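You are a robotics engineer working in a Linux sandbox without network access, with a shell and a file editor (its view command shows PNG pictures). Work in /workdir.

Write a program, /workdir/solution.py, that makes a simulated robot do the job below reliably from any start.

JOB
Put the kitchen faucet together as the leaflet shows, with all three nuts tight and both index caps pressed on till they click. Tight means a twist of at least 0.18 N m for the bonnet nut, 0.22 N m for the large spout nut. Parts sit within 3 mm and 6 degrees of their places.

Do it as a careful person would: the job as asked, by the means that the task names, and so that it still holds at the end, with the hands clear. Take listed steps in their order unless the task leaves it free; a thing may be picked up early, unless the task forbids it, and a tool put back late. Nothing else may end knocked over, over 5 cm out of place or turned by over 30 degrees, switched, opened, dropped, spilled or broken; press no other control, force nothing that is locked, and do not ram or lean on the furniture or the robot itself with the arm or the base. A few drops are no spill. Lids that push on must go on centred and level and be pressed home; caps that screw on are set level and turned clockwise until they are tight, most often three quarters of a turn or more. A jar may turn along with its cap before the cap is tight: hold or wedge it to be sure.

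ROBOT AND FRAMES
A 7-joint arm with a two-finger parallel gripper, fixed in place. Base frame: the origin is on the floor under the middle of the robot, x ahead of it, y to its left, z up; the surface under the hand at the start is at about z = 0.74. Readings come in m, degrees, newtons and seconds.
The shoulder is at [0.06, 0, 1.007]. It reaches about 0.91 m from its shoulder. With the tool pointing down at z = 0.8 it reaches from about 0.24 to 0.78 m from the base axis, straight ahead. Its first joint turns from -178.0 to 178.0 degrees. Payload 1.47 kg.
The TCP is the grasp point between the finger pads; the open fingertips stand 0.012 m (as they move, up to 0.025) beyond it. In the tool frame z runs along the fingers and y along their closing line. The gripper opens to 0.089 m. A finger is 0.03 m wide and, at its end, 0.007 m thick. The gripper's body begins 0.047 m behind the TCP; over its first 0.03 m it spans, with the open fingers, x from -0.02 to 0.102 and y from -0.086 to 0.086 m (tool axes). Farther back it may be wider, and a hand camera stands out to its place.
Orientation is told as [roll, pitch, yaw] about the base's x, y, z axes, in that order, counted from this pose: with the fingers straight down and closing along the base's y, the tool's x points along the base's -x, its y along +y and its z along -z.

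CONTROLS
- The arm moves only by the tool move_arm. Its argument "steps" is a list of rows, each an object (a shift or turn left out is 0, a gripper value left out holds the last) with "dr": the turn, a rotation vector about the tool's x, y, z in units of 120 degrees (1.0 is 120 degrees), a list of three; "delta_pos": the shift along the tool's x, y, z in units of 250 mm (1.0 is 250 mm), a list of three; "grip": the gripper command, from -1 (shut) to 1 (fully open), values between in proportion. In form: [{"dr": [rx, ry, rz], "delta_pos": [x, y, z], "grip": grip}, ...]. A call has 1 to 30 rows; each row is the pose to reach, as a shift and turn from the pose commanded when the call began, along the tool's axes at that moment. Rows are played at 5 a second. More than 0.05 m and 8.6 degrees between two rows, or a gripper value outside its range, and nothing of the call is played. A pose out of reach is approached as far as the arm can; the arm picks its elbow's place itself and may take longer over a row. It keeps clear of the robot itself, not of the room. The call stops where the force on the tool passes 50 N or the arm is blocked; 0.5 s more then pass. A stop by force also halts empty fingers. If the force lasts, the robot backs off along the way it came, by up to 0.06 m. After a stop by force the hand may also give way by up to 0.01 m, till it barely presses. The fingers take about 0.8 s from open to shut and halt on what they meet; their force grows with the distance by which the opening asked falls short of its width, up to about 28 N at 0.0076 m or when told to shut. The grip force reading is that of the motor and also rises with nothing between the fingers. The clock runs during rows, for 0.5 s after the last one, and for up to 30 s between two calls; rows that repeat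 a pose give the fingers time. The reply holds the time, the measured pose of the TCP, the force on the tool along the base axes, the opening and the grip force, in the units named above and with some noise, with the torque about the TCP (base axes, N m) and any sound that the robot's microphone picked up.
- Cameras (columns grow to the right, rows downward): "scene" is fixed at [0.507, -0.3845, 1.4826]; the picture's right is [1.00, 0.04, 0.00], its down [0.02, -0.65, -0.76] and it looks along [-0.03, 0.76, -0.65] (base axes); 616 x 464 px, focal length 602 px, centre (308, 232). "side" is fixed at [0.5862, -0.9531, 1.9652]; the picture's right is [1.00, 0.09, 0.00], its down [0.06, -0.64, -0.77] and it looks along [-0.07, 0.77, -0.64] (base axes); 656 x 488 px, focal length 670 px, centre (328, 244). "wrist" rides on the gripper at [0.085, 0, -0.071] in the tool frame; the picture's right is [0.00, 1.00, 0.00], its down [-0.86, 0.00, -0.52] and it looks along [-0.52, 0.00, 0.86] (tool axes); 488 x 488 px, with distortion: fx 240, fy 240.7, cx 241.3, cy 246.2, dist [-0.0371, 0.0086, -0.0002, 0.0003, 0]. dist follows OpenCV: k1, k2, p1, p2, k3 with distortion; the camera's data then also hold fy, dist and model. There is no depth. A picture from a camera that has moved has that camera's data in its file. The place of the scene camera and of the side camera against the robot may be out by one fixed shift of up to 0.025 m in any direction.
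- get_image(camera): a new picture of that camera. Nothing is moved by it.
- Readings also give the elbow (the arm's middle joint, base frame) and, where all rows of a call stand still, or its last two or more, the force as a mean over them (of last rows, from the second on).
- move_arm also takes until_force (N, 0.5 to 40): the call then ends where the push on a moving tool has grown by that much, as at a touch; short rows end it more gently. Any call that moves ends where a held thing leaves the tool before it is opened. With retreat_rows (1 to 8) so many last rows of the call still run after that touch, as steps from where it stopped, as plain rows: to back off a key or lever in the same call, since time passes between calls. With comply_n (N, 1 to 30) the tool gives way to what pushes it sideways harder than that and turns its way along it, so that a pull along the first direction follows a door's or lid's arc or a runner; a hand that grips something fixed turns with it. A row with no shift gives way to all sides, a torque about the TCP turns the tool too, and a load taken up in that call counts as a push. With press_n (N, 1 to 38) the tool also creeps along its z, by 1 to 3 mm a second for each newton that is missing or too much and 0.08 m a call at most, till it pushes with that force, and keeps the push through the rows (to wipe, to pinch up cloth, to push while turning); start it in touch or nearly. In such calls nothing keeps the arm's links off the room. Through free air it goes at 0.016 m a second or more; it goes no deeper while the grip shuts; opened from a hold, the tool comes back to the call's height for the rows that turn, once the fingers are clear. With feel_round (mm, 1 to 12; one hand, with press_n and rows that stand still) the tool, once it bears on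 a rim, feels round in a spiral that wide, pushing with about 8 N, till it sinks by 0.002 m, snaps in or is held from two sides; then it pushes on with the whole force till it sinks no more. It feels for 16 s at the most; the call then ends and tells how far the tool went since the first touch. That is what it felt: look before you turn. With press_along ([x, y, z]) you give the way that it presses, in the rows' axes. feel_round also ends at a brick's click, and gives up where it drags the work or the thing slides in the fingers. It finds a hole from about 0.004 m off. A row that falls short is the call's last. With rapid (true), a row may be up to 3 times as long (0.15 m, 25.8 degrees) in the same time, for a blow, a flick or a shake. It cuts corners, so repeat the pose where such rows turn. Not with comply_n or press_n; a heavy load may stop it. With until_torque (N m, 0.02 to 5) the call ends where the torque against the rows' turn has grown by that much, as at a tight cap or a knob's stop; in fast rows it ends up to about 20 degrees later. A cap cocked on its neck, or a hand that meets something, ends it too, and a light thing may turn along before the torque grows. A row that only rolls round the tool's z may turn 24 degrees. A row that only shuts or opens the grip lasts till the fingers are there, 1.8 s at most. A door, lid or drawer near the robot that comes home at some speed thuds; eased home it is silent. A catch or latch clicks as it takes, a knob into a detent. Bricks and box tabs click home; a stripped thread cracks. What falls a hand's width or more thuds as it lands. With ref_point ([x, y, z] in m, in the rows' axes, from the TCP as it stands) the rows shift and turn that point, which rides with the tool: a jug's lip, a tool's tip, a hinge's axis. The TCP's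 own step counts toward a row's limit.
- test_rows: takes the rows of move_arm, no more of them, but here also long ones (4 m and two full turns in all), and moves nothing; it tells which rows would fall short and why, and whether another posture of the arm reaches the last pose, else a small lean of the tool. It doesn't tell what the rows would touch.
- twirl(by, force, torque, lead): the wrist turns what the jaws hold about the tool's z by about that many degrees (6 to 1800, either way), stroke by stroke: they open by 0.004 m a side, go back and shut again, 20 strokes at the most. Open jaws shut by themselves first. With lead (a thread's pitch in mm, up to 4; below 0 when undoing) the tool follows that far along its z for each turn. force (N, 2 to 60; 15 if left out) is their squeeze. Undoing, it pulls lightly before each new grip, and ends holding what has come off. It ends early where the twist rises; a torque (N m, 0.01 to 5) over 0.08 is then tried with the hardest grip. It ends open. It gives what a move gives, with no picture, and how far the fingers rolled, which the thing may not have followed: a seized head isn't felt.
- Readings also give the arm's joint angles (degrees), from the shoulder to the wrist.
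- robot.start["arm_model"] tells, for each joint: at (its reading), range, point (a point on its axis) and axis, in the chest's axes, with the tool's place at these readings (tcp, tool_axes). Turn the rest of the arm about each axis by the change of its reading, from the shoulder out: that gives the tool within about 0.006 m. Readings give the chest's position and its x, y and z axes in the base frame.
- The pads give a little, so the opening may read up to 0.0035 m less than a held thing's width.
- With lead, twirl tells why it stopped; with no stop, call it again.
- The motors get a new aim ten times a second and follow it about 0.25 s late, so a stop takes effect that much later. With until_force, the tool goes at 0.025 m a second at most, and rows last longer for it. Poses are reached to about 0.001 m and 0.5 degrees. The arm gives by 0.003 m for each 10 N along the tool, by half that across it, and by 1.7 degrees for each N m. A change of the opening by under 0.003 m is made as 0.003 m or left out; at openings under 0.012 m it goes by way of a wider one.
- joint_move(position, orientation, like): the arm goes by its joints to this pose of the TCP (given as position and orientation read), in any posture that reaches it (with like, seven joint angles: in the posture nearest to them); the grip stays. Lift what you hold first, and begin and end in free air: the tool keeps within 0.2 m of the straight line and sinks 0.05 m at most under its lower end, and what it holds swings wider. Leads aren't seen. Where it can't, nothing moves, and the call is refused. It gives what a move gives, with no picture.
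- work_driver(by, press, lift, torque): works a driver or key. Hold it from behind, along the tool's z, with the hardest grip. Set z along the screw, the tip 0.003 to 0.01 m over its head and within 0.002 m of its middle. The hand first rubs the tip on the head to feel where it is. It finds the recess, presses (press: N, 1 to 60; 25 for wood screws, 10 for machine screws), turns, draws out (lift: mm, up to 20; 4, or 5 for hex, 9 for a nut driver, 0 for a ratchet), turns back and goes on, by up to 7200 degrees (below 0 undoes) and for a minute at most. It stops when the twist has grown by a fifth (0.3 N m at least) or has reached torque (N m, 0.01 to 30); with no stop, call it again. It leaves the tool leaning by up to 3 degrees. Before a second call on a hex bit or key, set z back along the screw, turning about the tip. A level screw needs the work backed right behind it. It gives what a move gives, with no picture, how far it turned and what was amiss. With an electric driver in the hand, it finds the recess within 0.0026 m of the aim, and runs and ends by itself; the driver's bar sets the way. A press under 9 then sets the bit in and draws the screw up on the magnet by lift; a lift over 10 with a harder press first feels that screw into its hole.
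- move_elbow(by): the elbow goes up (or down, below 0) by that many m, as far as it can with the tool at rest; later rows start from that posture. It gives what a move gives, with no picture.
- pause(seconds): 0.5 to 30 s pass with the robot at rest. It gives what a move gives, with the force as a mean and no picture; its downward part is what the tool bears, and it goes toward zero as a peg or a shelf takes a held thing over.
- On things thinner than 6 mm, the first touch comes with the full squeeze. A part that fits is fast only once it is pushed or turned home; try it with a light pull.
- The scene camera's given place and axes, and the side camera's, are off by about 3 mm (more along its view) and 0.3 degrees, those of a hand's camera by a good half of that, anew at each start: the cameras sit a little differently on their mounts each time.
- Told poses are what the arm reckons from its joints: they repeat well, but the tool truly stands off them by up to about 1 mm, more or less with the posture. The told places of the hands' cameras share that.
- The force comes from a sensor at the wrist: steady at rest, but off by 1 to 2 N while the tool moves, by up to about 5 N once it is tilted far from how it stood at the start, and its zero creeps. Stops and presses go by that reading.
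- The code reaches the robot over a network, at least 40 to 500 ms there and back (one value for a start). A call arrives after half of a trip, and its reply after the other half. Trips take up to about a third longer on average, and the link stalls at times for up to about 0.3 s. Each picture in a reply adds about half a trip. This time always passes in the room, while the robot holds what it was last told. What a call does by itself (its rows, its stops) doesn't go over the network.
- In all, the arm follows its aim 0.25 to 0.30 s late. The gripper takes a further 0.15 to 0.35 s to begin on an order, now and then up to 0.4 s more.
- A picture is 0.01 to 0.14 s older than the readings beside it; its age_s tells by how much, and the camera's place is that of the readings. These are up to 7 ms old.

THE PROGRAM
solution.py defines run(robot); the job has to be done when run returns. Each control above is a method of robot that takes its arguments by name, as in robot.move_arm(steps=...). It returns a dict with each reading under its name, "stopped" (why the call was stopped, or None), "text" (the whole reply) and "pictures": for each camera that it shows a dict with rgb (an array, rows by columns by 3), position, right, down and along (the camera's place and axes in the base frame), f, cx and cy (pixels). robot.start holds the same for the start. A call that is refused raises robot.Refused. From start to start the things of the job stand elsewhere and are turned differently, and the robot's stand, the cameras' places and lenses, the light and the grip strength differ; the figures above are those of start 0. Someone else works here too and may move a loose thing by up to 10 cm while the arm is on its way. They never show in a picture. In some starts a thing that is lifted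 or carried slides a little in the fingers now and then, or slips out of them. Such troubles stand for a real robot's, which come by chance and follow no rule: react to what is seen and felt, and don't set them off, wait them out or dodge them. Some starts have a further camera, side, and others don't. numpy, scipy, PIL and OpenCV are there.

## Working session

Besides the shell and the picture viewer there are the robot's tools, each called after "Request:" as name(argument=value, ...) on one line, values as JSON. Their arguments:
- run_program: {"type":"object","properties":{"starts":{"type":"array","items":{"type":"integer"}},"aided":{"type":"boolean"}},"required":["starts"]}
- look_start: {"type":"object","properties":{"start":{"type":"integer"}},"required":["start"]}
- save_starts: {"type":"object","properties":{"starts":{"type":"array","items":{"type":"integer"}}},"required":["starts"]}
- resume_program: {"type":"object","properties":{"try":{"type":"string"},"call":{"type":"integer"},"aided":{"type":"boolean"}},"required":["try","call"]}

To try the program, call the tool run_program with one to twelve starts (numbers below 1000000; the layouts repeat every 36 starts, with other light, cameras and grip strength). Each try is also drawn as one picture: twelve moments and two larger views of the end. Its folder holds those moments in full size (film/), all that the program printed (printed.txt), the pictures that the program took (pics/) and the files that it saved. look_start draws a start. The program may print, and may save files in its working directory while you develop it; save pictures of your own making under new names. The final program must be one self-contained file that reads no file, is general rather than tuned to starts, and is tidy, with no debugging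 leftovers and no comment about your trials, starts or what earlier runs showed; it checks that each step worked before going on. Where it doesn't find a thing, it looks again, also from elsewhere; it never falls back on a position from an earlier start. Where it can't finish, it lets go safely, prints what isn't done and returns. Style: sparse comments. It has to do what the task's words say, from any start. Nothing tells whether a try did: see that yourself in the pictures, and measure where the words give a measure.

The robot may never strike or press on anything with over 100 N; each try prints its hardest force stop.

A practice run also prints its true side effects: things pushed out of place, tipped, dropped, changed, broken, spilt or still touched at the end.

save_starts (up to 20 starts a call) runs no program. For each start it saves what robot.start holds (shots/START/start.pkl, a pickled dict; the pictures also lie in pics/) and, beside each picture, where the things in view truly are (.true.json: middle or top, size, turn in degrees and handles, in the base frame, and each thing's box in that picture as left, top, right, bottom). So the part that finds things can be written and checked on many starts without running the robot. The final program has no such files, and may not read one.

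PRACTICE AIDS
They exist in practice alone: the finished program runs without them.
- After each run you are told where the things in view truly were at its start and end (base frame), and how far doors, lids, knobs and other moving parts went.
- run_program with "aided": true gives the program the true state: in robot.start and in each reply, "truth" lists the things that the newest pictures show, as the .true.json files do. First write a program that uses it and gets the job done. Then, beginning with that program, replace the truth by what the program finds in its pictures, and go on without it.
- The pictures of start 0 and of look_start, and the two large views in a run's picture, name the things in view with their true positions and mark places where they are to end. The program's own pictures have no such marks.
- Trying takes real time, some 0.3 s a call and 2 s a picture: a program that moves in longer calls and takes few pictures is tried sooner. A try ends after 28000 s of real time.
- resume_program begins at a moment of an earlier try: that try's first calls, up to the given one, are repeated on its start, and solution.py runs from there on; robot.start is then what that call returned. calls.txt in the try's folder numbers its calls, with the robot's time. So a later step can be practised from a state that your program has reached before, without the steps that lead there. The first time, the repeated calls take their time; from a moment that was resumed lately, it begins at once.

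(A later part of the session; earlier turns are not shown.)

```bash
cd /workdir; cat src/f_bench.py; sed -n 288,306p src/h_job.py
```

```text
# ---------------------------------------------------------------- what lies where

UPRIGHT, LYING, INVERTED = WAYS = range(3)
TABLE = 0.44, 0.25


class Part:
    def __init__(self, shape, frame, score=0.0):
        self.shape, self.frame, self.score = shape, frame, score
        self.port, self.turned, self.sure = None, 0.0, False

    @property
    def loose(self):
        return self.port is None and self.shape is not SPOUT

    @property
    def spot(self):
        return self.frame.out(UP * self.shape.band_level)

    @property
    def way(self):
        return int(np.searchsorted([35, 145], lean(self.frame.axis)))

    @property
    def lying(self):
        return self.way == LYING


def rest_frames(shape, tilt, point, level):
    """The frames in which a part can touch a surface at that tilt, with its coloured band over the point."""
    turns = spin(UP, np.arange(0, 360 if tilt % 180 else 60 if shape.hexagon else 1, 15)) @ spin([0, 1, 0], tilt)
    return [Frame(np.r_[point[:2] - R[:2, 2] * shape.band_level, level + shape.drop(R)], R) for R in turns]


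class Bench:
    CELL = 0.0025

    def __init__(self, deck, views):
        self.spout = Part(SPOUT, None)
        self.fixtures, self.parts = {DECK: deck}, [self.spout]
        self.fallen, self.blocked, self.inspected = set(), [], []
        self.ticks = np.arange(-0.5, 0.5, self.CELL), np.arange(-0.3, 0.28, self.CELL)
        bare = self.cells(0)[30:90:3, 80:320:3].reshape(-1, 3)
        wood = np.log(np.concatenate([view.at(view.image, view.pixels(bare[view.sees(bare)])) for view in views]) + 8)
        self.wood = np.median(wood, axis=0)
        self.wood_tint = np.median(wood[:, :2] - wood[:, 1:], axis=0)

    @property
    def deck(self):
        return self.fixtures[DECK]

    @property
    def level(self):
        return self.deck.p[2] - DECK.height

    def port(self, name):
        return self.deck.out([DECK.ports[name][0], 0, 0])

    def cells(self, height):
        x, y = np.meshgrid(*self.ticks)
        return self.deck.out(np.stack([x, y, np.full_like(x, height - DECK.height)], -1))

    def solids(self, without=()):
        things = [(shape, frame) for shape, frame in self.fixtures.items()]
        things += [(part.shape, part.frame) for part in self.parts if part not in without and part.frame]
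        return [solid for shape, frame in things for solid in shape.solids(frame)]

    def tall_solids(self):
        return self.solids([part for part in self.parts if part.loose])

    def tints(self, pixels):
        """How well pixels match each colour of part, with the table as the white balance."""
        log = np.log(pixels + 8)
        red = log[..., 0] - log[..., 1] - self.wood_tint[0] + 0.28
        yellow = log[..., 1] - log[..., 2] - self.wood_tint[1] + 0.36
        light = log[..., 1] - self.wood[1]
        plain = np.clip((0.46 - np.abs(red + yellow)) / 0.15, 0, 1) * (np.abs(red - yellow) < 0.25)
        return {'red': np.clip((red - yellow - 0.2) / 0.2, 0, 1), 'blue': np.clip((-red - yellow - 0.08) / 0.18, 0, 1),
                'metal': plain, 'white': plain * np.clip(1 + (light + 0.3) / 0.5, 0, 1),
                'black': np.maximum(plain, light < -1.1) * np.clip(-light / 0.3, 0, 1)}

    def unhidden(self, view, point=None, part=None):
        """The view without the pixels in which something large may hide the table, or anything a part near a point."""
        view, solids = copy.copy(view), self.tall_solids()
        if point is not None:
            sight = np.linspace(point, view.camera.p, 30)
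            solids = [solid for solid in self.solids([part]) if solid.distance(sight).argmin()]
        view.clear = view.clear.copy()
        for solid in solids:
            view.hide(solid.rims(0.002))
        return view

    def shows(self, part, views):
        """Whether enough of a part is in sight to judge it."""
        return any(view.sees(part.frame.out(part.shape.rims[:, :3])).mean() > 0.45 for view in views)

    def sweep(self, shape, views, height, yaws):
        """Frames at which a flat outline best matches the edges at that height, over the whole table."""
        cells, field, seen = self.cells(height), 0, 0
        for view in views:
            pixels = view.pixels(cells).astype('f4')
            image = cv2.remap(view.image, pixels[..., 0], pixels[..., 1], cv2.INTER_LINEAR)
            slant = ((cv2.Sobel(image, -1, 1, 0) + 1j * cv2.Sobel(image, -1, 0, 1)) ** 2).sum(-1) / 64
            mask = cv2.erode(view.at(self.unhidden(view).clear, pixels), np.ones((3, 3)))
            field, seen = field + mask * slant / (np.abs(slant) + 150), seen + mask
        field = field / np.maximum(seen, 2)
        layers = [cv2.GaussianBlur(layer.astype('f4'), (0, 0), 0.8) for layer in (field.real, field.imag)]
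        edges, found = shape.outline(UP), []
        half = int(np.linalg.norm(edges[:, :2], axis=1).max() / self.CELL) + 2
        for yaw in yaws:
            turn = spin(UP, yaw)
            columns, rows = np.rint(edges[:, :3] @ turn.T / self.CELL + half).astype(int).T[:2]
            kernel = np.zeros((2 * half + 1, 2 * half + 1), complex)
            kernel[rows, columns] = -np.exp(2j * np.radians(heading(edges[:, 3:] @ turn.T)))
            score = sum(cv2.filter2D(layer, -1, weights.astype('f4'), borderType=cv2.BORDER_CONSTANT)
                        for layer, weights in zip(layers, (kernel.real, kernel.imag)))
            cell = np.unravel_index(score.argmax(), score.shape)
            found.append((score[cell], Frame(cells[cell], self.deck.R @ turn)))
        return [frame for _, frame in sorted(found, key=lambda pair: -pair[0])[:4]]

    def find_fixtures(self, views):
        """Finds the leaflet, the two wooden blocks and the spout; returns whether all were there."""
        known, self.fixtures = self.fixtures, {DECK: self.deck}
        footprint = Block(2 * LEAFLET.half_width, 0.185, 0)
        guesses = {LEAFLET: lambda: [frame @ Frame([0, -0.0925, 0]) for frame in self.sweep(footprint, views, 0, range(-24, 25))],
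                   RACK: lambda: self.sweep(RACK, views, 2 * RACK.half[2], range(0, 180, 5)),
                   SPOUT_STAND: lambda: self.sweep(SPOUT_STAND, views, 2 * SPOUT_STAND.half[2], range(0, 180, 5))}
        for shape, guess in guesses.items():
            fits = [refine(shape, frame, views, freedoms(0.005, 0.005, yaw=3), (5, 3, 2)) for frame in guess()]
            best = max(fits, key=lambda frame: agreement(shape, frame, views)[0])
            if agreement(shape, best, views)[0] > {LEAFLET: 0.33, RACK: 0.6, SPOUT_STAND: 0.43}[shape]:
                self.fixtures[shape] = best
        self.fixtures = {**known, **self.fixtures}
        return len(self.fixtures) == 4

    def find_spout(self, views):
        """Looks for the spout in its stand and, if it got away, in the middle port; returns whether it was found."""
        holes = [(self.fixtures[SPOUT_STAND].p, None)] + [(self.port('middle') + UP * SPOUT_SEAT, 'middle')] * (SPOUT in self.fallen)
        turns = [(Frame(hole, spin(UP, yaw) @ spin([1, 0, 0], 1.7)), port) for hole, port in holes for yaw in np.arange(0, 360, 2.5)]
        frame, port = max(turns, key=lambda turn: agreement(SPOUT, turn[0], views)[0])
        frame = refine(SPOUT, frame, views, freedoms(0.0003, 0.0003, 0, 0.3, 0.3, 2))
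        if agreement(SPOUT, frame, views)[0] > 0.38:
            self.spout.frame, self.spout.port = frame, port
        return self.spout.frame is not None

    def spots(self, views, least=0.22):
        """Places on the table that have a part's colour in most of the views."""
        layers = [(view, self.tints(view.image)) for view in views]
        spots = []
        for height in (0.008, 0.02, 0.031):
            cells = self.cells(height)
            sums, seen = dict.fromkeys(('red', 'blue', 'metal'), 0), 0
            for view, tints in layers:
                pixels = view.pixels(cells)
                open_ = view.at(view.clear, pixels)
                seen = seen + open_
                for colour in sums:
                    sums[colour] = sums[colour] + open_ * view.at(tints[colour], pixels)
            for colour, total in sums.items():
                share, size = (total / np.maximum(seen, 1)).astype('f4'), 3.6 if colour == 'metal' else 1.8
                peaks = cv2.GaussianBlur(share, (0, 0), size) - cv2.GaussianBlur(share, (0, 0), 12)
                spots += [(peaks[row, column], colour, cells[row, column])
                          for row, column in np.argwhere((peaks == maximum_filter(peaks, 9)) & (peaks > least))]
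        kept, fixed = [], self.solids(self.parts)
        for _, colour, point in sorted(spots, key=lambda spot: -spot[0]):
            bare = all(solid.distance(np.r_[point[:2], self.level + 0.001]) > 0.003 for solid in fixed)
            near = np.linalg.norm((point - SHOULDER)[:2]) < 0.89 and (np.abs(self.deck.into(point)[:2]) < TABLE).all()
            if bare and near and all(np.linalg.norm((point - other)[:2]) > 0.016 or colour != shade for shade, other in kept):
                kept.append((colour, point))
        return kept

    def likeness(self, shape, frame, views):
        """How well both the outline and the colour of a part match, from 0 to 1."""
        matches = [[0.4]]
        for view in views:
            points = frame.out(shape.skin(frame.into(view.camera.p), frame.R[2]))
            matches.append(self.tints(view.at(view.image, view.pixels(points[view.sees(points)])))[shape.colour])
        return agreement(shape, frame, views)[0] * min(np.concatenate(matches).mean() / 0.75, 1)

    def reading(self, shape, frames, views, spread=0.009):
        """The part as it best matches the pictures near any of the frames, without leaving its surface."""
        frame = search(shape, frames, views, spread, 0.0018)
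        turns = shape.hexagon or 5 < lean(frame.axis) < 175
        if turns:
            frame = search(shape, [frame.turned(spin(UP, yaw), frame.p) for yaw in range(-9, 10, 3)], views, 0.002, 0.001)
        frame = refine(shape, frame, views, freedoms(0.004, 0.004, yaw=8 * turns))
        return Part(shape, frame, self.likeness(shape, frame, views))

    def best_reading(self, shapes, point, views, ways=WAYS):
        """The likeliest way for one of the shapes to rest near a point."""
        found = [self.reading(shape, rest_frames(shape, (0, shape.side_lean, 180)[way], point, self.level), views)
                 for shape, way in itertools.product(shapes, ways) if way != INVERTED or shape in self.fallen]
        return max(found, key=lambda part: part.score * (1 if part.way == UPRIGHT else 0.85))

    def close_reading(self, shape, point, views):
        """From close views, also tells which end of a part is which and whether it leans on something."""
        def fit(tilt):
            return self.reading(shape, rest_frames(shape, tilt, point, self.level), views).frame

        def worth(frame, trust):
            frame = refine(shape, frame, views, freedoms(0.002, 0.002, 0.0015, yaw=3), (2, 1.5))
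            return trust * support(shape, frame, views) + 25 * hollowness(shape, frame, views)

        lying = fit(shape.side_lean)
        reversed_ = self.reading(shape, [lying.turned(spin(UP, 180), lying.p)], views, 0.0036).frame
        rivals = [(fit(0), 1.05), (fit(180), 1), (lying, 1), (reversed_, 1)]
        rivals += [(refine(shape, fit(tilt), views, freedoms(0.004, 0.004, 0.003, 6, 6, 6), (4, 3, 2, 1.5)), 0.8)
                   for tilt in (20, 45, 65, 100, 115, 135, 160)]
        frame = max(rivals, key=lambda rival: worth(*rival))[0]
        return Part(shape, frame, self.likeness(shape, frame, views))

    def has_room(self, part):
        return all(np.linalg.norm(part.frame.p - other.frame.p) > 0.8 * (part.shape.radius + other.shape.radius)
                   for other in self.parts if other.loose)

    def missing(self):
        """The kinds of the parts that are neither fitted nor known to lie somewhere."""
        shapes = [shape for shape, _ in STEPS]
        for part in self.parts:
            shapes.remove(part.shape)
        return shapes

    def find_parts(self, views):
        """Lists the loose parts anew; returns the doubtful readings, the least inspected and likeliest first."""
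        former = [Part(part.shape, part.frame, 0.4) for part in self.parts if part.loose and part.frame]
        self.parts = [part for part in self.parts if not part.loose]
        views, kinds = [self.unhidden(view) for view in views], self.missing()
        spots = self.spots(views)
        for ways in (UPRIGHT, INVERTED), WAYS:
            readings = []
            for colour, point in spots:
                facing = sorted((view for view in views if view.sees(point)), key=lambda view: np.linalg.norm(view.camera.p - point))
                alike = [shape for shape in dict.fromkeys(kinds) if shape.hue == colour]
                if alike and all(np.linalg.norm((point - part.frame.p)[:2]) > part.shape.radius + 0.006 for part in self.parts if part.loose):
                    readings.append(self.best_reading(alike, point, facing[:3], ways))
            readings.sort(key=lambda part: -part.score)
            for part in readings:
                if part.score > 0.58 and part.shape in self.missing() and self.has_room(part):
                    part.sure = part.way == UPRIGHT and part.shape not in self.fallen
                    self.parts.append(part)
            kinds = self.missing()
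        doubtful = [part for part in readings + former if part.score > 0.12 and self.has_room(part)]
        return sorted(doubtful, key=lambda part: sum(np.linalg.norm(part.spot - spot) < 0.02 for spot in self.inspected) - part.score)
                self.least_width = 0.003
                raise Failed(f'the {part.shape.name} has shifted in the fingers')

    def load_has_slid(self):
        """Looks whether the load has slid between the pads, and if so notes how it is held now."""
        shape, views, tool = self.held.shape, [self.view()], self.arm.tool
        frame, pads = tool @ self.in_hand, tool.out([0, 0, tip_reach(self.arm.width) - 0.012])
        slid = slid_spout(frame, views, tool, pads) if shape is SPOUT else slid_part(shape, frame, views, tool, pads)
        if slid:
            self.in_hand = tool.inverse() @ slid
            self.rest_tilt = upright_tilt(self.in_hand)
        return bool(slid)

    def release(self, slack):
        self.arm.ease()
        self.held.frame, self.held.sure, self.held = self.arm.tool @ self.in_hand, False, None
        self.arm.grip(self.arm.width + slack)

    def set_down(self):
```

```bash
cd /workdir; cat src/g_plan.py
```

```text
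# ---------------------------------------------------------------- choosing grasps

class Fit:
    """How a part is held and where it goes.

    hold and lowest: heights over its lower end of the gripped spot and of the lowest the fingers may come;
    entry and seat: heights of its lower end over the port's top; probe: the opening for pressing on its top.
    """

    def __init__(self, width, hold, lowest, entry, seat, push, probe=None):
        self.width, self.hold, self.lowest = width, hold, lowest
        self.entry, self.seat, self.push, self.probe = entry, seat, push, probe


CARTRIDGE_FIT = Fit(0.008, hold=0.055, lowest=0.038, entry=0.0, seat=-0.024, push=26, probe=0.0)
CAP_FIT = Fit(0.019, hold=0.008, lowest=0.002, entry=0.050, seat=0.040, push=8, probe=0.0)
FITS = {HOT_CARTRIDGE: CARTRIDGE_FIT, COLD_CARTRIDGE: CARTRIDGE_FIT, HOT_CAP: CAP_FIT, COLD_CAP: CAP_FIT,
        BUSHING: Fit(0.0335, hold=0.0275, lowest=0.0232, entry=0.0, seat=-0.022, push=16, probe=0.019),
        BONNET_NUT: Fit(0.037, hold=0.012, lowest=0.0025, entry=0.050, seat=-0.004, push=8),
        LARGE_NUT: Fit(0.045, hold=0.011, lowest=0.0025, entry=0.010, seat=-0.004, push=8),
        KNOB: Fit(0.046, hold=0.012, lowest=0.0025, entry=0.050, seat=0.015, push=10, probe=0.02)}
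STEPS = [(HOT_CARTRIDGE, 'hot'), (COLD_CARTRIDGE, 'cold'), (BUSHING, 'middle'), (BONNET_NUT, 'hot'),
         (BONNET_NUT, 'cold'), (LARGE_NUT, 'middle'), (KNOB, 'hot'), (KNOB, 'cold'), (HOT_CAP, 'hot'),
         (COLD_CAP, 'cold'), (SPOUT, 'middle')]
CRUISE, SPOUT_SEAT, SPOUT_HOLD = 0.08, 0.013, 0.085


@functools.lru_cache(None)
def pad_spot(*limits, aside=0.0):
    """The best spot on the pad (across, from the tip) for a point; each limit is a tilt and the room under the point."""
    across, depth = np.meshgrid(np.arange(-0.012, 0.0121, 0.0005), np.arange(0.0025, 0.0161, 0.0005))
    worth = np.minimum(depth, 0.015 - np.abs(across)) + 0.1 * (depth - np.abs(across))
    worth[across * aside < aside ** 2 - 1e-9] = -1
    for tilt, room in limits:
        sin, cos = np.sin(np.radians(tilt)), np.cos(np.radians(tilt))
        worth[0.015 * abs(sin) + across * sin + depth * cos > room + 1e-6] = -1
    best = worth.argmax()
    return (across.flat[best], depth.flat[best]) if worth.flat[best] > 0 else None


def holding(point, azimuth, tilt, width, spot):
    """The hand pose that has the point at that spot between the pads."""
    return pose_of(point - hand_axes(azimuth, tilt) @ [spot[0], 0, tip_reach(width) - spot[1]], azimuth, tilt)


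def slant(axis, azimuth):
    """The tilt of a hand at that azimuth whose fingers point down along the axis."""
    return np.degrees(np.arctan2(-axis @ spin(UP, azimuth)[:, 0], axis[2]))


def upright_tilt(in_hand):
    """The tilt of the hand at which a held part stands upright."""
    return np.degrees(np.arctan2(in_hand.axis[0], -in_hand.axis[2]))


def strain(poses):
    """The cost of a wrist that is swung far round or an arm that is nearly straight."""
    poses = np.atleast_2d(poses)
    swing = np.abs(poses[:, 3] - heading(poses[:, :3] - SHOULDER))
    return swing / 200 + np.maximum(swing - 130, 0) / 60 + np.maximum(elbow_and_wrist(poses)[2] - 0.632, 0) * 60


def gripped(tool, frame):
    """A part's frame in the hand, once the fingers have centred it and laid its axis along the pads."""
    seen = tool.inverse() @ frame
    if abs(seen.axis[1]) > 0.7:
        return Frame(seen.p * [1, 0, 1], seen.R)
    level = Rotation.align_vectors([unit(seen.axis * [1, 0, 1])], [seen.axis])[0].as_matrix()
    return Frame(seen.p * [1, 0, 1], level @ seen.R)


def load_of(shape, in_hand):
    balls = shape.balls()
    return np.c_[in_hand.out(balls[:, :3]), balls[:, 3]]


def squeeze(gap):
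    """The cost of a narrow gap."""
    return np.interp(gap, (-0.003, 0.001, 0.002, 0.004, 0.007, 0.012), (14, 5, 2.7, 1.3, 0.45, 0))


def way_out(space, pose, rise):
    """The clearer way up from a pose, straight or back along the fingers: its gap and its end."""
    fingers, rise = tool_at(pose).axis, max(rise, 0.02)
    back = fingers * [1, 1, 0] / max(-fingers[2], 0.4)
    ends = [moved(pose, (UP - back * share) * rise) for share in (0, 0.4, 1)]
    gaps = [min(space.least(pose, end), space.clearance(end)[0] - 0.002) - 0.0005 * k for k, end in enumerate(ends)]
    return max(gaps), ends[int(np.argmax(gaps))]


class Aim:
    """What a grasp is for: to seat a part on a port, to set it down at a slant, or to move it by its two ends."""

    def __init__(self, part, port=None, slant=0.0, endwise=False):
        self.part, self.port, self.slant, self.endwise = part, port, slant, endwise
        shape = part.shape
        self.least = self.most = self.width = FITS[shape].width
        if endwise:
            self.least = shape.height
            self.most = self.width = np.ptp(part.frame.out(shape.rims[:, :3]) @ unit(part.frame.axis * [1, 1, 0]))
        elif shape.hexagon:
            self.most = 2 * shape.radius
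            self.width = self.most if part.lying else self.least
        elif shape is BUSHING and part.way == INVERTED:
            self.least = self.most = self.width = 2 * shape.radii[0]


def aims_for(part, port):
    """What may be done with a part, the most useful first. A squat part left at a slant topples the rest of the way."""
    side = part.shape.side_lean
    if part.way == UPRIGHT:
        return [Aim(part, port)] * bool(port) + [Aim(part)]
    if part.way == INVERTED:
        return [Aim(part, slant=share * (180 - side)) for share in (1, 0.85, 0.73, 0)]
    return [Aim(part, slant=slant) for slant in ((0, 31, side) if side == 90 else (0, side))] + [Aim(part, endwise=True)]


class Grasp:
    def __init__(self, aim, pose, above, opening, final_tilt, gap, cost):
        self.aim, self.pose, self.above, self.opening = aim, pose, above, opening
        self.final_tilt, self.gap, self.cost = final_tilt, gap, cost


class Planner:
    def __init__(self, bench):
        self.bench = bench

    def space(self, width, without=(), load=None, floor=0.0):
        """Free space with a floor at some height over the table."""
        column = Solid(Frame(SHOULDER - 0.15 * UP), 0.1, 0.2)
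        workbench = Solid(self.bench.deck @ Frame([0, TABLE[1] + 0.24, 0]), 1.0, 0.2, 0.26)
        return Space(self.bench.solids(without) + [column, workbench], width, load, self.bench.level + floor)

    def space_at(self, port, width, without=()):
        """Free space without the port itself and what sits on it."""
        space = self.space(width, [part for part in self.bench.parts if part.port == port] + list(without))
        space.solids = [solid for solid in space.solids if solid.distance(self.bench.port(port)) > 0.003]
        return space

    def port_pose(self, part, in_hand, port):
        """The hand pose that seats a held part upright on a port, and its cost; None if there is none."""
        fit, tilt = FITS[part.shape], upright_tilt(in_hand)
        middle = self.bench.port(port) + UP * (fit.seat + part.shape.height / 2)
        poses = np.array([pose_of(middle - hand_axes(azimuth, tilt) @ in_hand.p, azimuth, tilt)
                          for azimuth in heading(middle - SHOULDER) + np.arange(-130, 131, 10)])
        space = self.space_at(port, fit.width + 0.02, [part])
        gaps = np.min([space.clearance(moved(poses, UP * lift)) for lift in (0, fit.entry - fit.seat + 0.015, 0.075)], axis=0)
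        costs = np.where(gaps > 0.005, strain(poses) + np.maximum(0.02 - gaps, 0) * 50, np.inf)
        return (poses[costs.argmin()], costs.min()) if np.isfinite(costs.min()) else None

    def resting_place(self, part, in_hand, tilt, width):
        """The hand pose that sets a held part down on a clear bit of the table, and its cost; None if there is none."""
        bench = self.bench
        ends = [bench.deck.into(frame.p)[0] for frame in bench.fixtures.values()]
        spots = bench.deck.out([(x, y, -DECK.height) for x in np.arange(min(ends), max(ends), 0.025) for y in (-0.11, -0.135, -0.16)])
        space = self.space(min(width + 0.024, OPEN), [part])
        room = np.min([solid.distance(spots) for solid in space.solids], axis=0)
        costs = 3 - np.minimum(room, 0.08) * 30 + np.abs(np.linalg.norm((spots - SHOULDER)[:, :2], axis=1) - 0.5) * 2
        R = hand_axes(0, tilt) @ in_hand.R
        poses, totals = [], []
        for k, swing in itertools.product(np.argsort(costs)[:8], range(-120, 121, 20)):
            azimuth = heading(spots[k] - SHOULDER) + swing
            poses.append(pose_of(spots[k] + UP * part.shape.drop(R) - hand_axes(azimuth, tilt) @ in_hand.p, azimuth, tilt))
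            foot = abs(wrap(swing + heading(-R[:, 2])))
            totals.append(costs[k] + abs(swing) / 300 + (abs(R[2, 2]) < 0.6) * abs(foot - 70) / 40)
        poses = np.array(poses)
        gaps = np.minimum(space.clearance(poses), space.clearance(moved(poses, UP * CRUISE)))
        totals = np.where(gaps > 0.012, totals, np.inf)
        return (poses[totals.argmin()], totals.min()) if np.isfinite(totals.min()) else None

    def options(self, aim, fine):
        """Hand poses on a part that serve the aim, each with the hand's tilt at the end and a cost."""
        part, shape, fit = aim.part, aim.part.shape, FITS[aim.part.shape]
        flip = -1 if part.way == INVERTED else 1
        axis, hold = flip * part.frame.axis, 0 if aim.endwise else fit.hold - shape.height / 2
        point = part.frame.p + axis * hold
        if part.lying:
            azimuths = [(heading(axis) + a + 90 * aim.endwise + skew, abs(skew) / 15)
                        for a in (0, 180) for skew in ((0, -8, 8) if fine else (0,))]
        elif shape.hexagon:
            azimuths = [(part.frame.yaw + a + skew, abs(skew) / 25)
                        for a in range(30, 390, 60) for skew in (range(-20, 21, 5) if fine else (0,))]
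        else:
            azimuths = [(self.bench.deck.yaw + a, 0) for a in range(0, 360, (10, 4, 2)[fine])]
        tilts = {-42, -34, -25, -15, -6, 0, 10, 20, 30, 38, 45, 53, 61}.union(((), range(-10, 55, 5), range(-10, 55, 2))[fine])
        asides = (0.0, 0.005, -0.005, 0.01, -0.01) if fine else (0.0,)
        under = shape.drop(part.frame.R) + hold * axis[2]
        at_rest = shape.drop(flip * spin([0, 1, 0], aim.slant)) + hold * np.cos(np.radians(aim.slant))
        beyond = fit.hold - fit.lowest if aim.port else 0.0165
        found = []
        for (azimuth, cost), tilt, aside, final_slant in itertools.product(azimuths, tilts, asides, {aim.slant, -aim.slant}):
            own = round(wrap(tilt - slant(axis, azimuth)))
            final = tilt if aim.endwise else wrap(own + final_slant)
            limits = [(tilt, round(under - 0.0025, 4))] + [(final, at_rest - 0.0025), (own, beyond)] * (not aim.endwise)
            spot = pad_spot(*limits, aside=aside) if -44 <= final <= 62 else None
            if spot and (aside == 0 or spot != pad_spot(*limits)):
                cost += (abs(tilt) + abs(final)) / 60 + 0.5 * (tilt < 0) + 60 * abs(aside) + abs(own) ** 3 / 4e5
                pose = holding(point, azimuth, tilt, aim.width, spot)
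                found.append((pose, final, cost))
                if fine and shape is not BUSHING and part.way == UPRIGHT:
                    found.append((moved(pose, UP * 0.003), final, cost + 0.4))
        return found

    def openings(self, aim, options, fine):
        """The free options, each with its cost, gap, hand pose, tilt at the end and opening, the best first.

        Off centre, one finger first slides the part away from whatever crowds it.
        """
        part, (poses, finals, costs) = aim.part, (np.array(column) for column in zip(*options))
        costs, found = costs + strain(poses), []
        shoves = (0.008, -0.008, 0.016, -0.016, 0.023, -0.023) if fine and (part.way != UPRIGHT or part.shape.height < 0.03) else ()
        ways = [(0.024, 0, 0), (0.011, 0, 0.3)] + [(0.011, aside, 0.9) for aside in shoves]
        for slack, aside, risk in ways + [(0.006, aside, risk + 0.8) for _, aside, risk in ways[1:] if fine]:
            opening = min(aim.width + slack + 2 * abs(aside), OPEN)
            trials = poses.copy()
            trials[:, :3] += hand_axes(poses[:, 3], poses[:, 4])[:, :, 1] * np.sign(aside) * (opening - aim.width - slack) / 2
            gaps = np.minimum(*(self.space(width, [part]).clearance(trials, 0.5) for width in (opening, aim.width)))
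            for pose in self.bench.blocked:
                gaps -= 0.004 * (np.abs(trials - pose) < [0.006, 0.006, 0.006, 5, 5]).all(1)
            found += [(costs[k] + risk, gaps[k], trials[k], finals[k], opening) for k in np.flatnonzero(gaps > -0.003)]
            best = np.argsort(costs - 400 * gaps)[:900]
            poses, finals, costs = poses[best], finals[best], costs[best]
        return sorted(found, key=lambda row: row[0] + squeeze(row[1]))[:400]

    def best_grasp(self, aim, fine):
        """The best free grasp with which the part can also be put where it is to go."""
        part, options, places, best = aim.part, self.options(aim, fine), {}, None
        for cost, gap, pose, final, opening in self.openings(aim, options, fine) if options else ():
            if best and cost + squeeze(gap) + min(found[1] for found in places.values() if found) >= best.cost:
                break
            in_hand = gripped(tool_at(pose), part.frame)
            if final not in places:
                places[final] = self.port_pose(part, in_hand, aim.port) if aim.port else self.resting_place(part, in_hand, final, aim.width)
            if places[final] is None:
                continue
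            space = self.space(opening, [part])
            lowest = min(space.lowest(pose), part.frame.p[2] - part.shape.drop(part.frame.R))
            way, above = way_out(space, pose, self.bench.level + CRUISE - lowest)
            carried = self.space(aim.width, [part], load_of(part.shape, in_hand), floor=-1)
            if way > -0.003 and carried.least(pose, above) > min(carried.clearance(pose)[0], way, 0.004) - 0.002:
                gap = min(gap, way + 0.002)
                if best is None or cost + squeeze(gap) + places[final][1] < best.cost:
                    best = Grasp(aim, pose, above, opening, final, gap, cost + squeeze(gap) + places[final][1])
        return best

    def grasp(self, part, port):
        """A grasp that takes the part to its port, or else sets it down better; None if there is none."""
        best = None
        for aim in aims_for(part, port):
            grasp = None
            for fine, needed in enumerate((1, 0.007, 0.001)):
                if grasp is None or grasp.gap < needed:
                    grasp = self.best_grasp(aim, fine) or grasp
            if grasp and (best is None or grasp.gap > best.gap + 0.0015):
                best = grasp
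            if best and best.gap > 0.003:
                break
        return best

    def ease(self, part, port=None):
        grasp = self.grasp(part, port)
        return grasp.gap if grasp else -0.005

    def with_parts(self, parts):
        bench = copy.copy(self.bench)
        bench.parts = parts
        return Planner(bench)

    def crowder(self, part, port):
        """A neighbour that had better be moved before the part is gripped, if there is one."""
        near = [other for other in self.bench.parts
                if other.loose and other is not part and np.linalg.norm(other.frame.p - part.frame.p) < 0.075]
        gap = self.ease(part, port) if near else np.inf
        if gap < 0.002 and self.with_parts([other for other in self.bench.parts if other not in near]).ease(part, port) > gap + 0.002:
            gains = [self.with_parts([each for each in self.bench.parts if each is not other]).ease(part, port) for other in near]
            return next((near[k] for k in np.argsort(gains)[::-1] if self.ease(near[k]) > gap + 0.001), None)

    def gets_shut_in(self, part):
        """Whether the steps before a part's own will leave it much harder to grip than it is now."""
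        turn = max(k for k, (shape, _) in enumerate(STEPS) if shape is part.shape)
        later = [shape for shape, _ in STEPS[turn:]]
        future = [other for other in self.bench.parts if other.shape in later] + [self.seated(*step) for step in STEPS[:turn]]
        then = self.with_parts(future).ease(part, STEPS[turn][1])
        return then < 0.004 and self.ease(part) > then + 0.002

    def seated(self, shape, port, yaw=0.0):
        part = Part(shape, Frame(self.bench.port(port) + UP * (FITS[shape].seat + shape.height / 2), spin(UP, yaw)))
        part.port = port
        return part

    def over_port(self, port, height, width, azimuths, spot, sweep=0):
        """The most upright hand pose on a port's axis that can also turn clockwise by the sweep."""
        point, space, best = self.bench.port(port) + UP * height, self.space_at(port, width), (np.inf, None)
        for tilt, azimuth in itertools.product((0, 8, 15, 22, 30, 40), azimuths):
            poses = np.array([holding(point, azimuth - turn, tilt, width, spot(tilt)) for turn in range(0, sweep + 1, 15)])
            cost = tilt / 10 + 2 * strain(poses).max()
            if cost < best[0]:
                gap = space.clearance(np.r_[poses, moved(poses, UP * 0.06)]).min()
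                if gap > 0.004 and cost + squeeze(gap) < best[0]:
                    best = cost + squeeze(gap), poses[0]
        if best[1] is None:
            raise Failed(f'the {port} port is out of reach')
        return best[1]

    def spout_hold(self, spout, seated):
        """The tool's place on the riser, in the spout's frame, that is free both where the spout is and where it goes."""
        others, itself, best = self.space(0.05, [spout]), Space(SPOUT.solids(spout.frame), 0.05), (np.inf, None)
        for tilt, azimuth in itertools.product(range(35, 81, 5), range(0, 360, 10)):
            axes = hand_axes(azimuth, tilt)
            hold = Frame(UP * SPOUT_HOLD - axes[:, 2] * (tip_reach(0.02) - 0.017), axes)
            poses = [pose_near(frame @ hold) for frame in (spout.frame, seated)]
            backs = [moved(pose, -0.075 * tool_at(pose).axis) for pose in poses]
            stations = np.array(poses + backs + [moved(pose, UP * 0.06) for pose in poses])
            gap = others.clearance(stations).min()
            if gap > 0.004:
                gap = min(gap, itself.least(poses[0], backs[0]))
                cost = abs(tilt - 60) / 40 + squeeze(gap) + strain(stations).max()
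                if gap > 0.004 and cost < best[0]:
                    best = cost, hold
        if best[1] is None:
            raise Failed('the spout cannot be gripped')
        return best[1]
```

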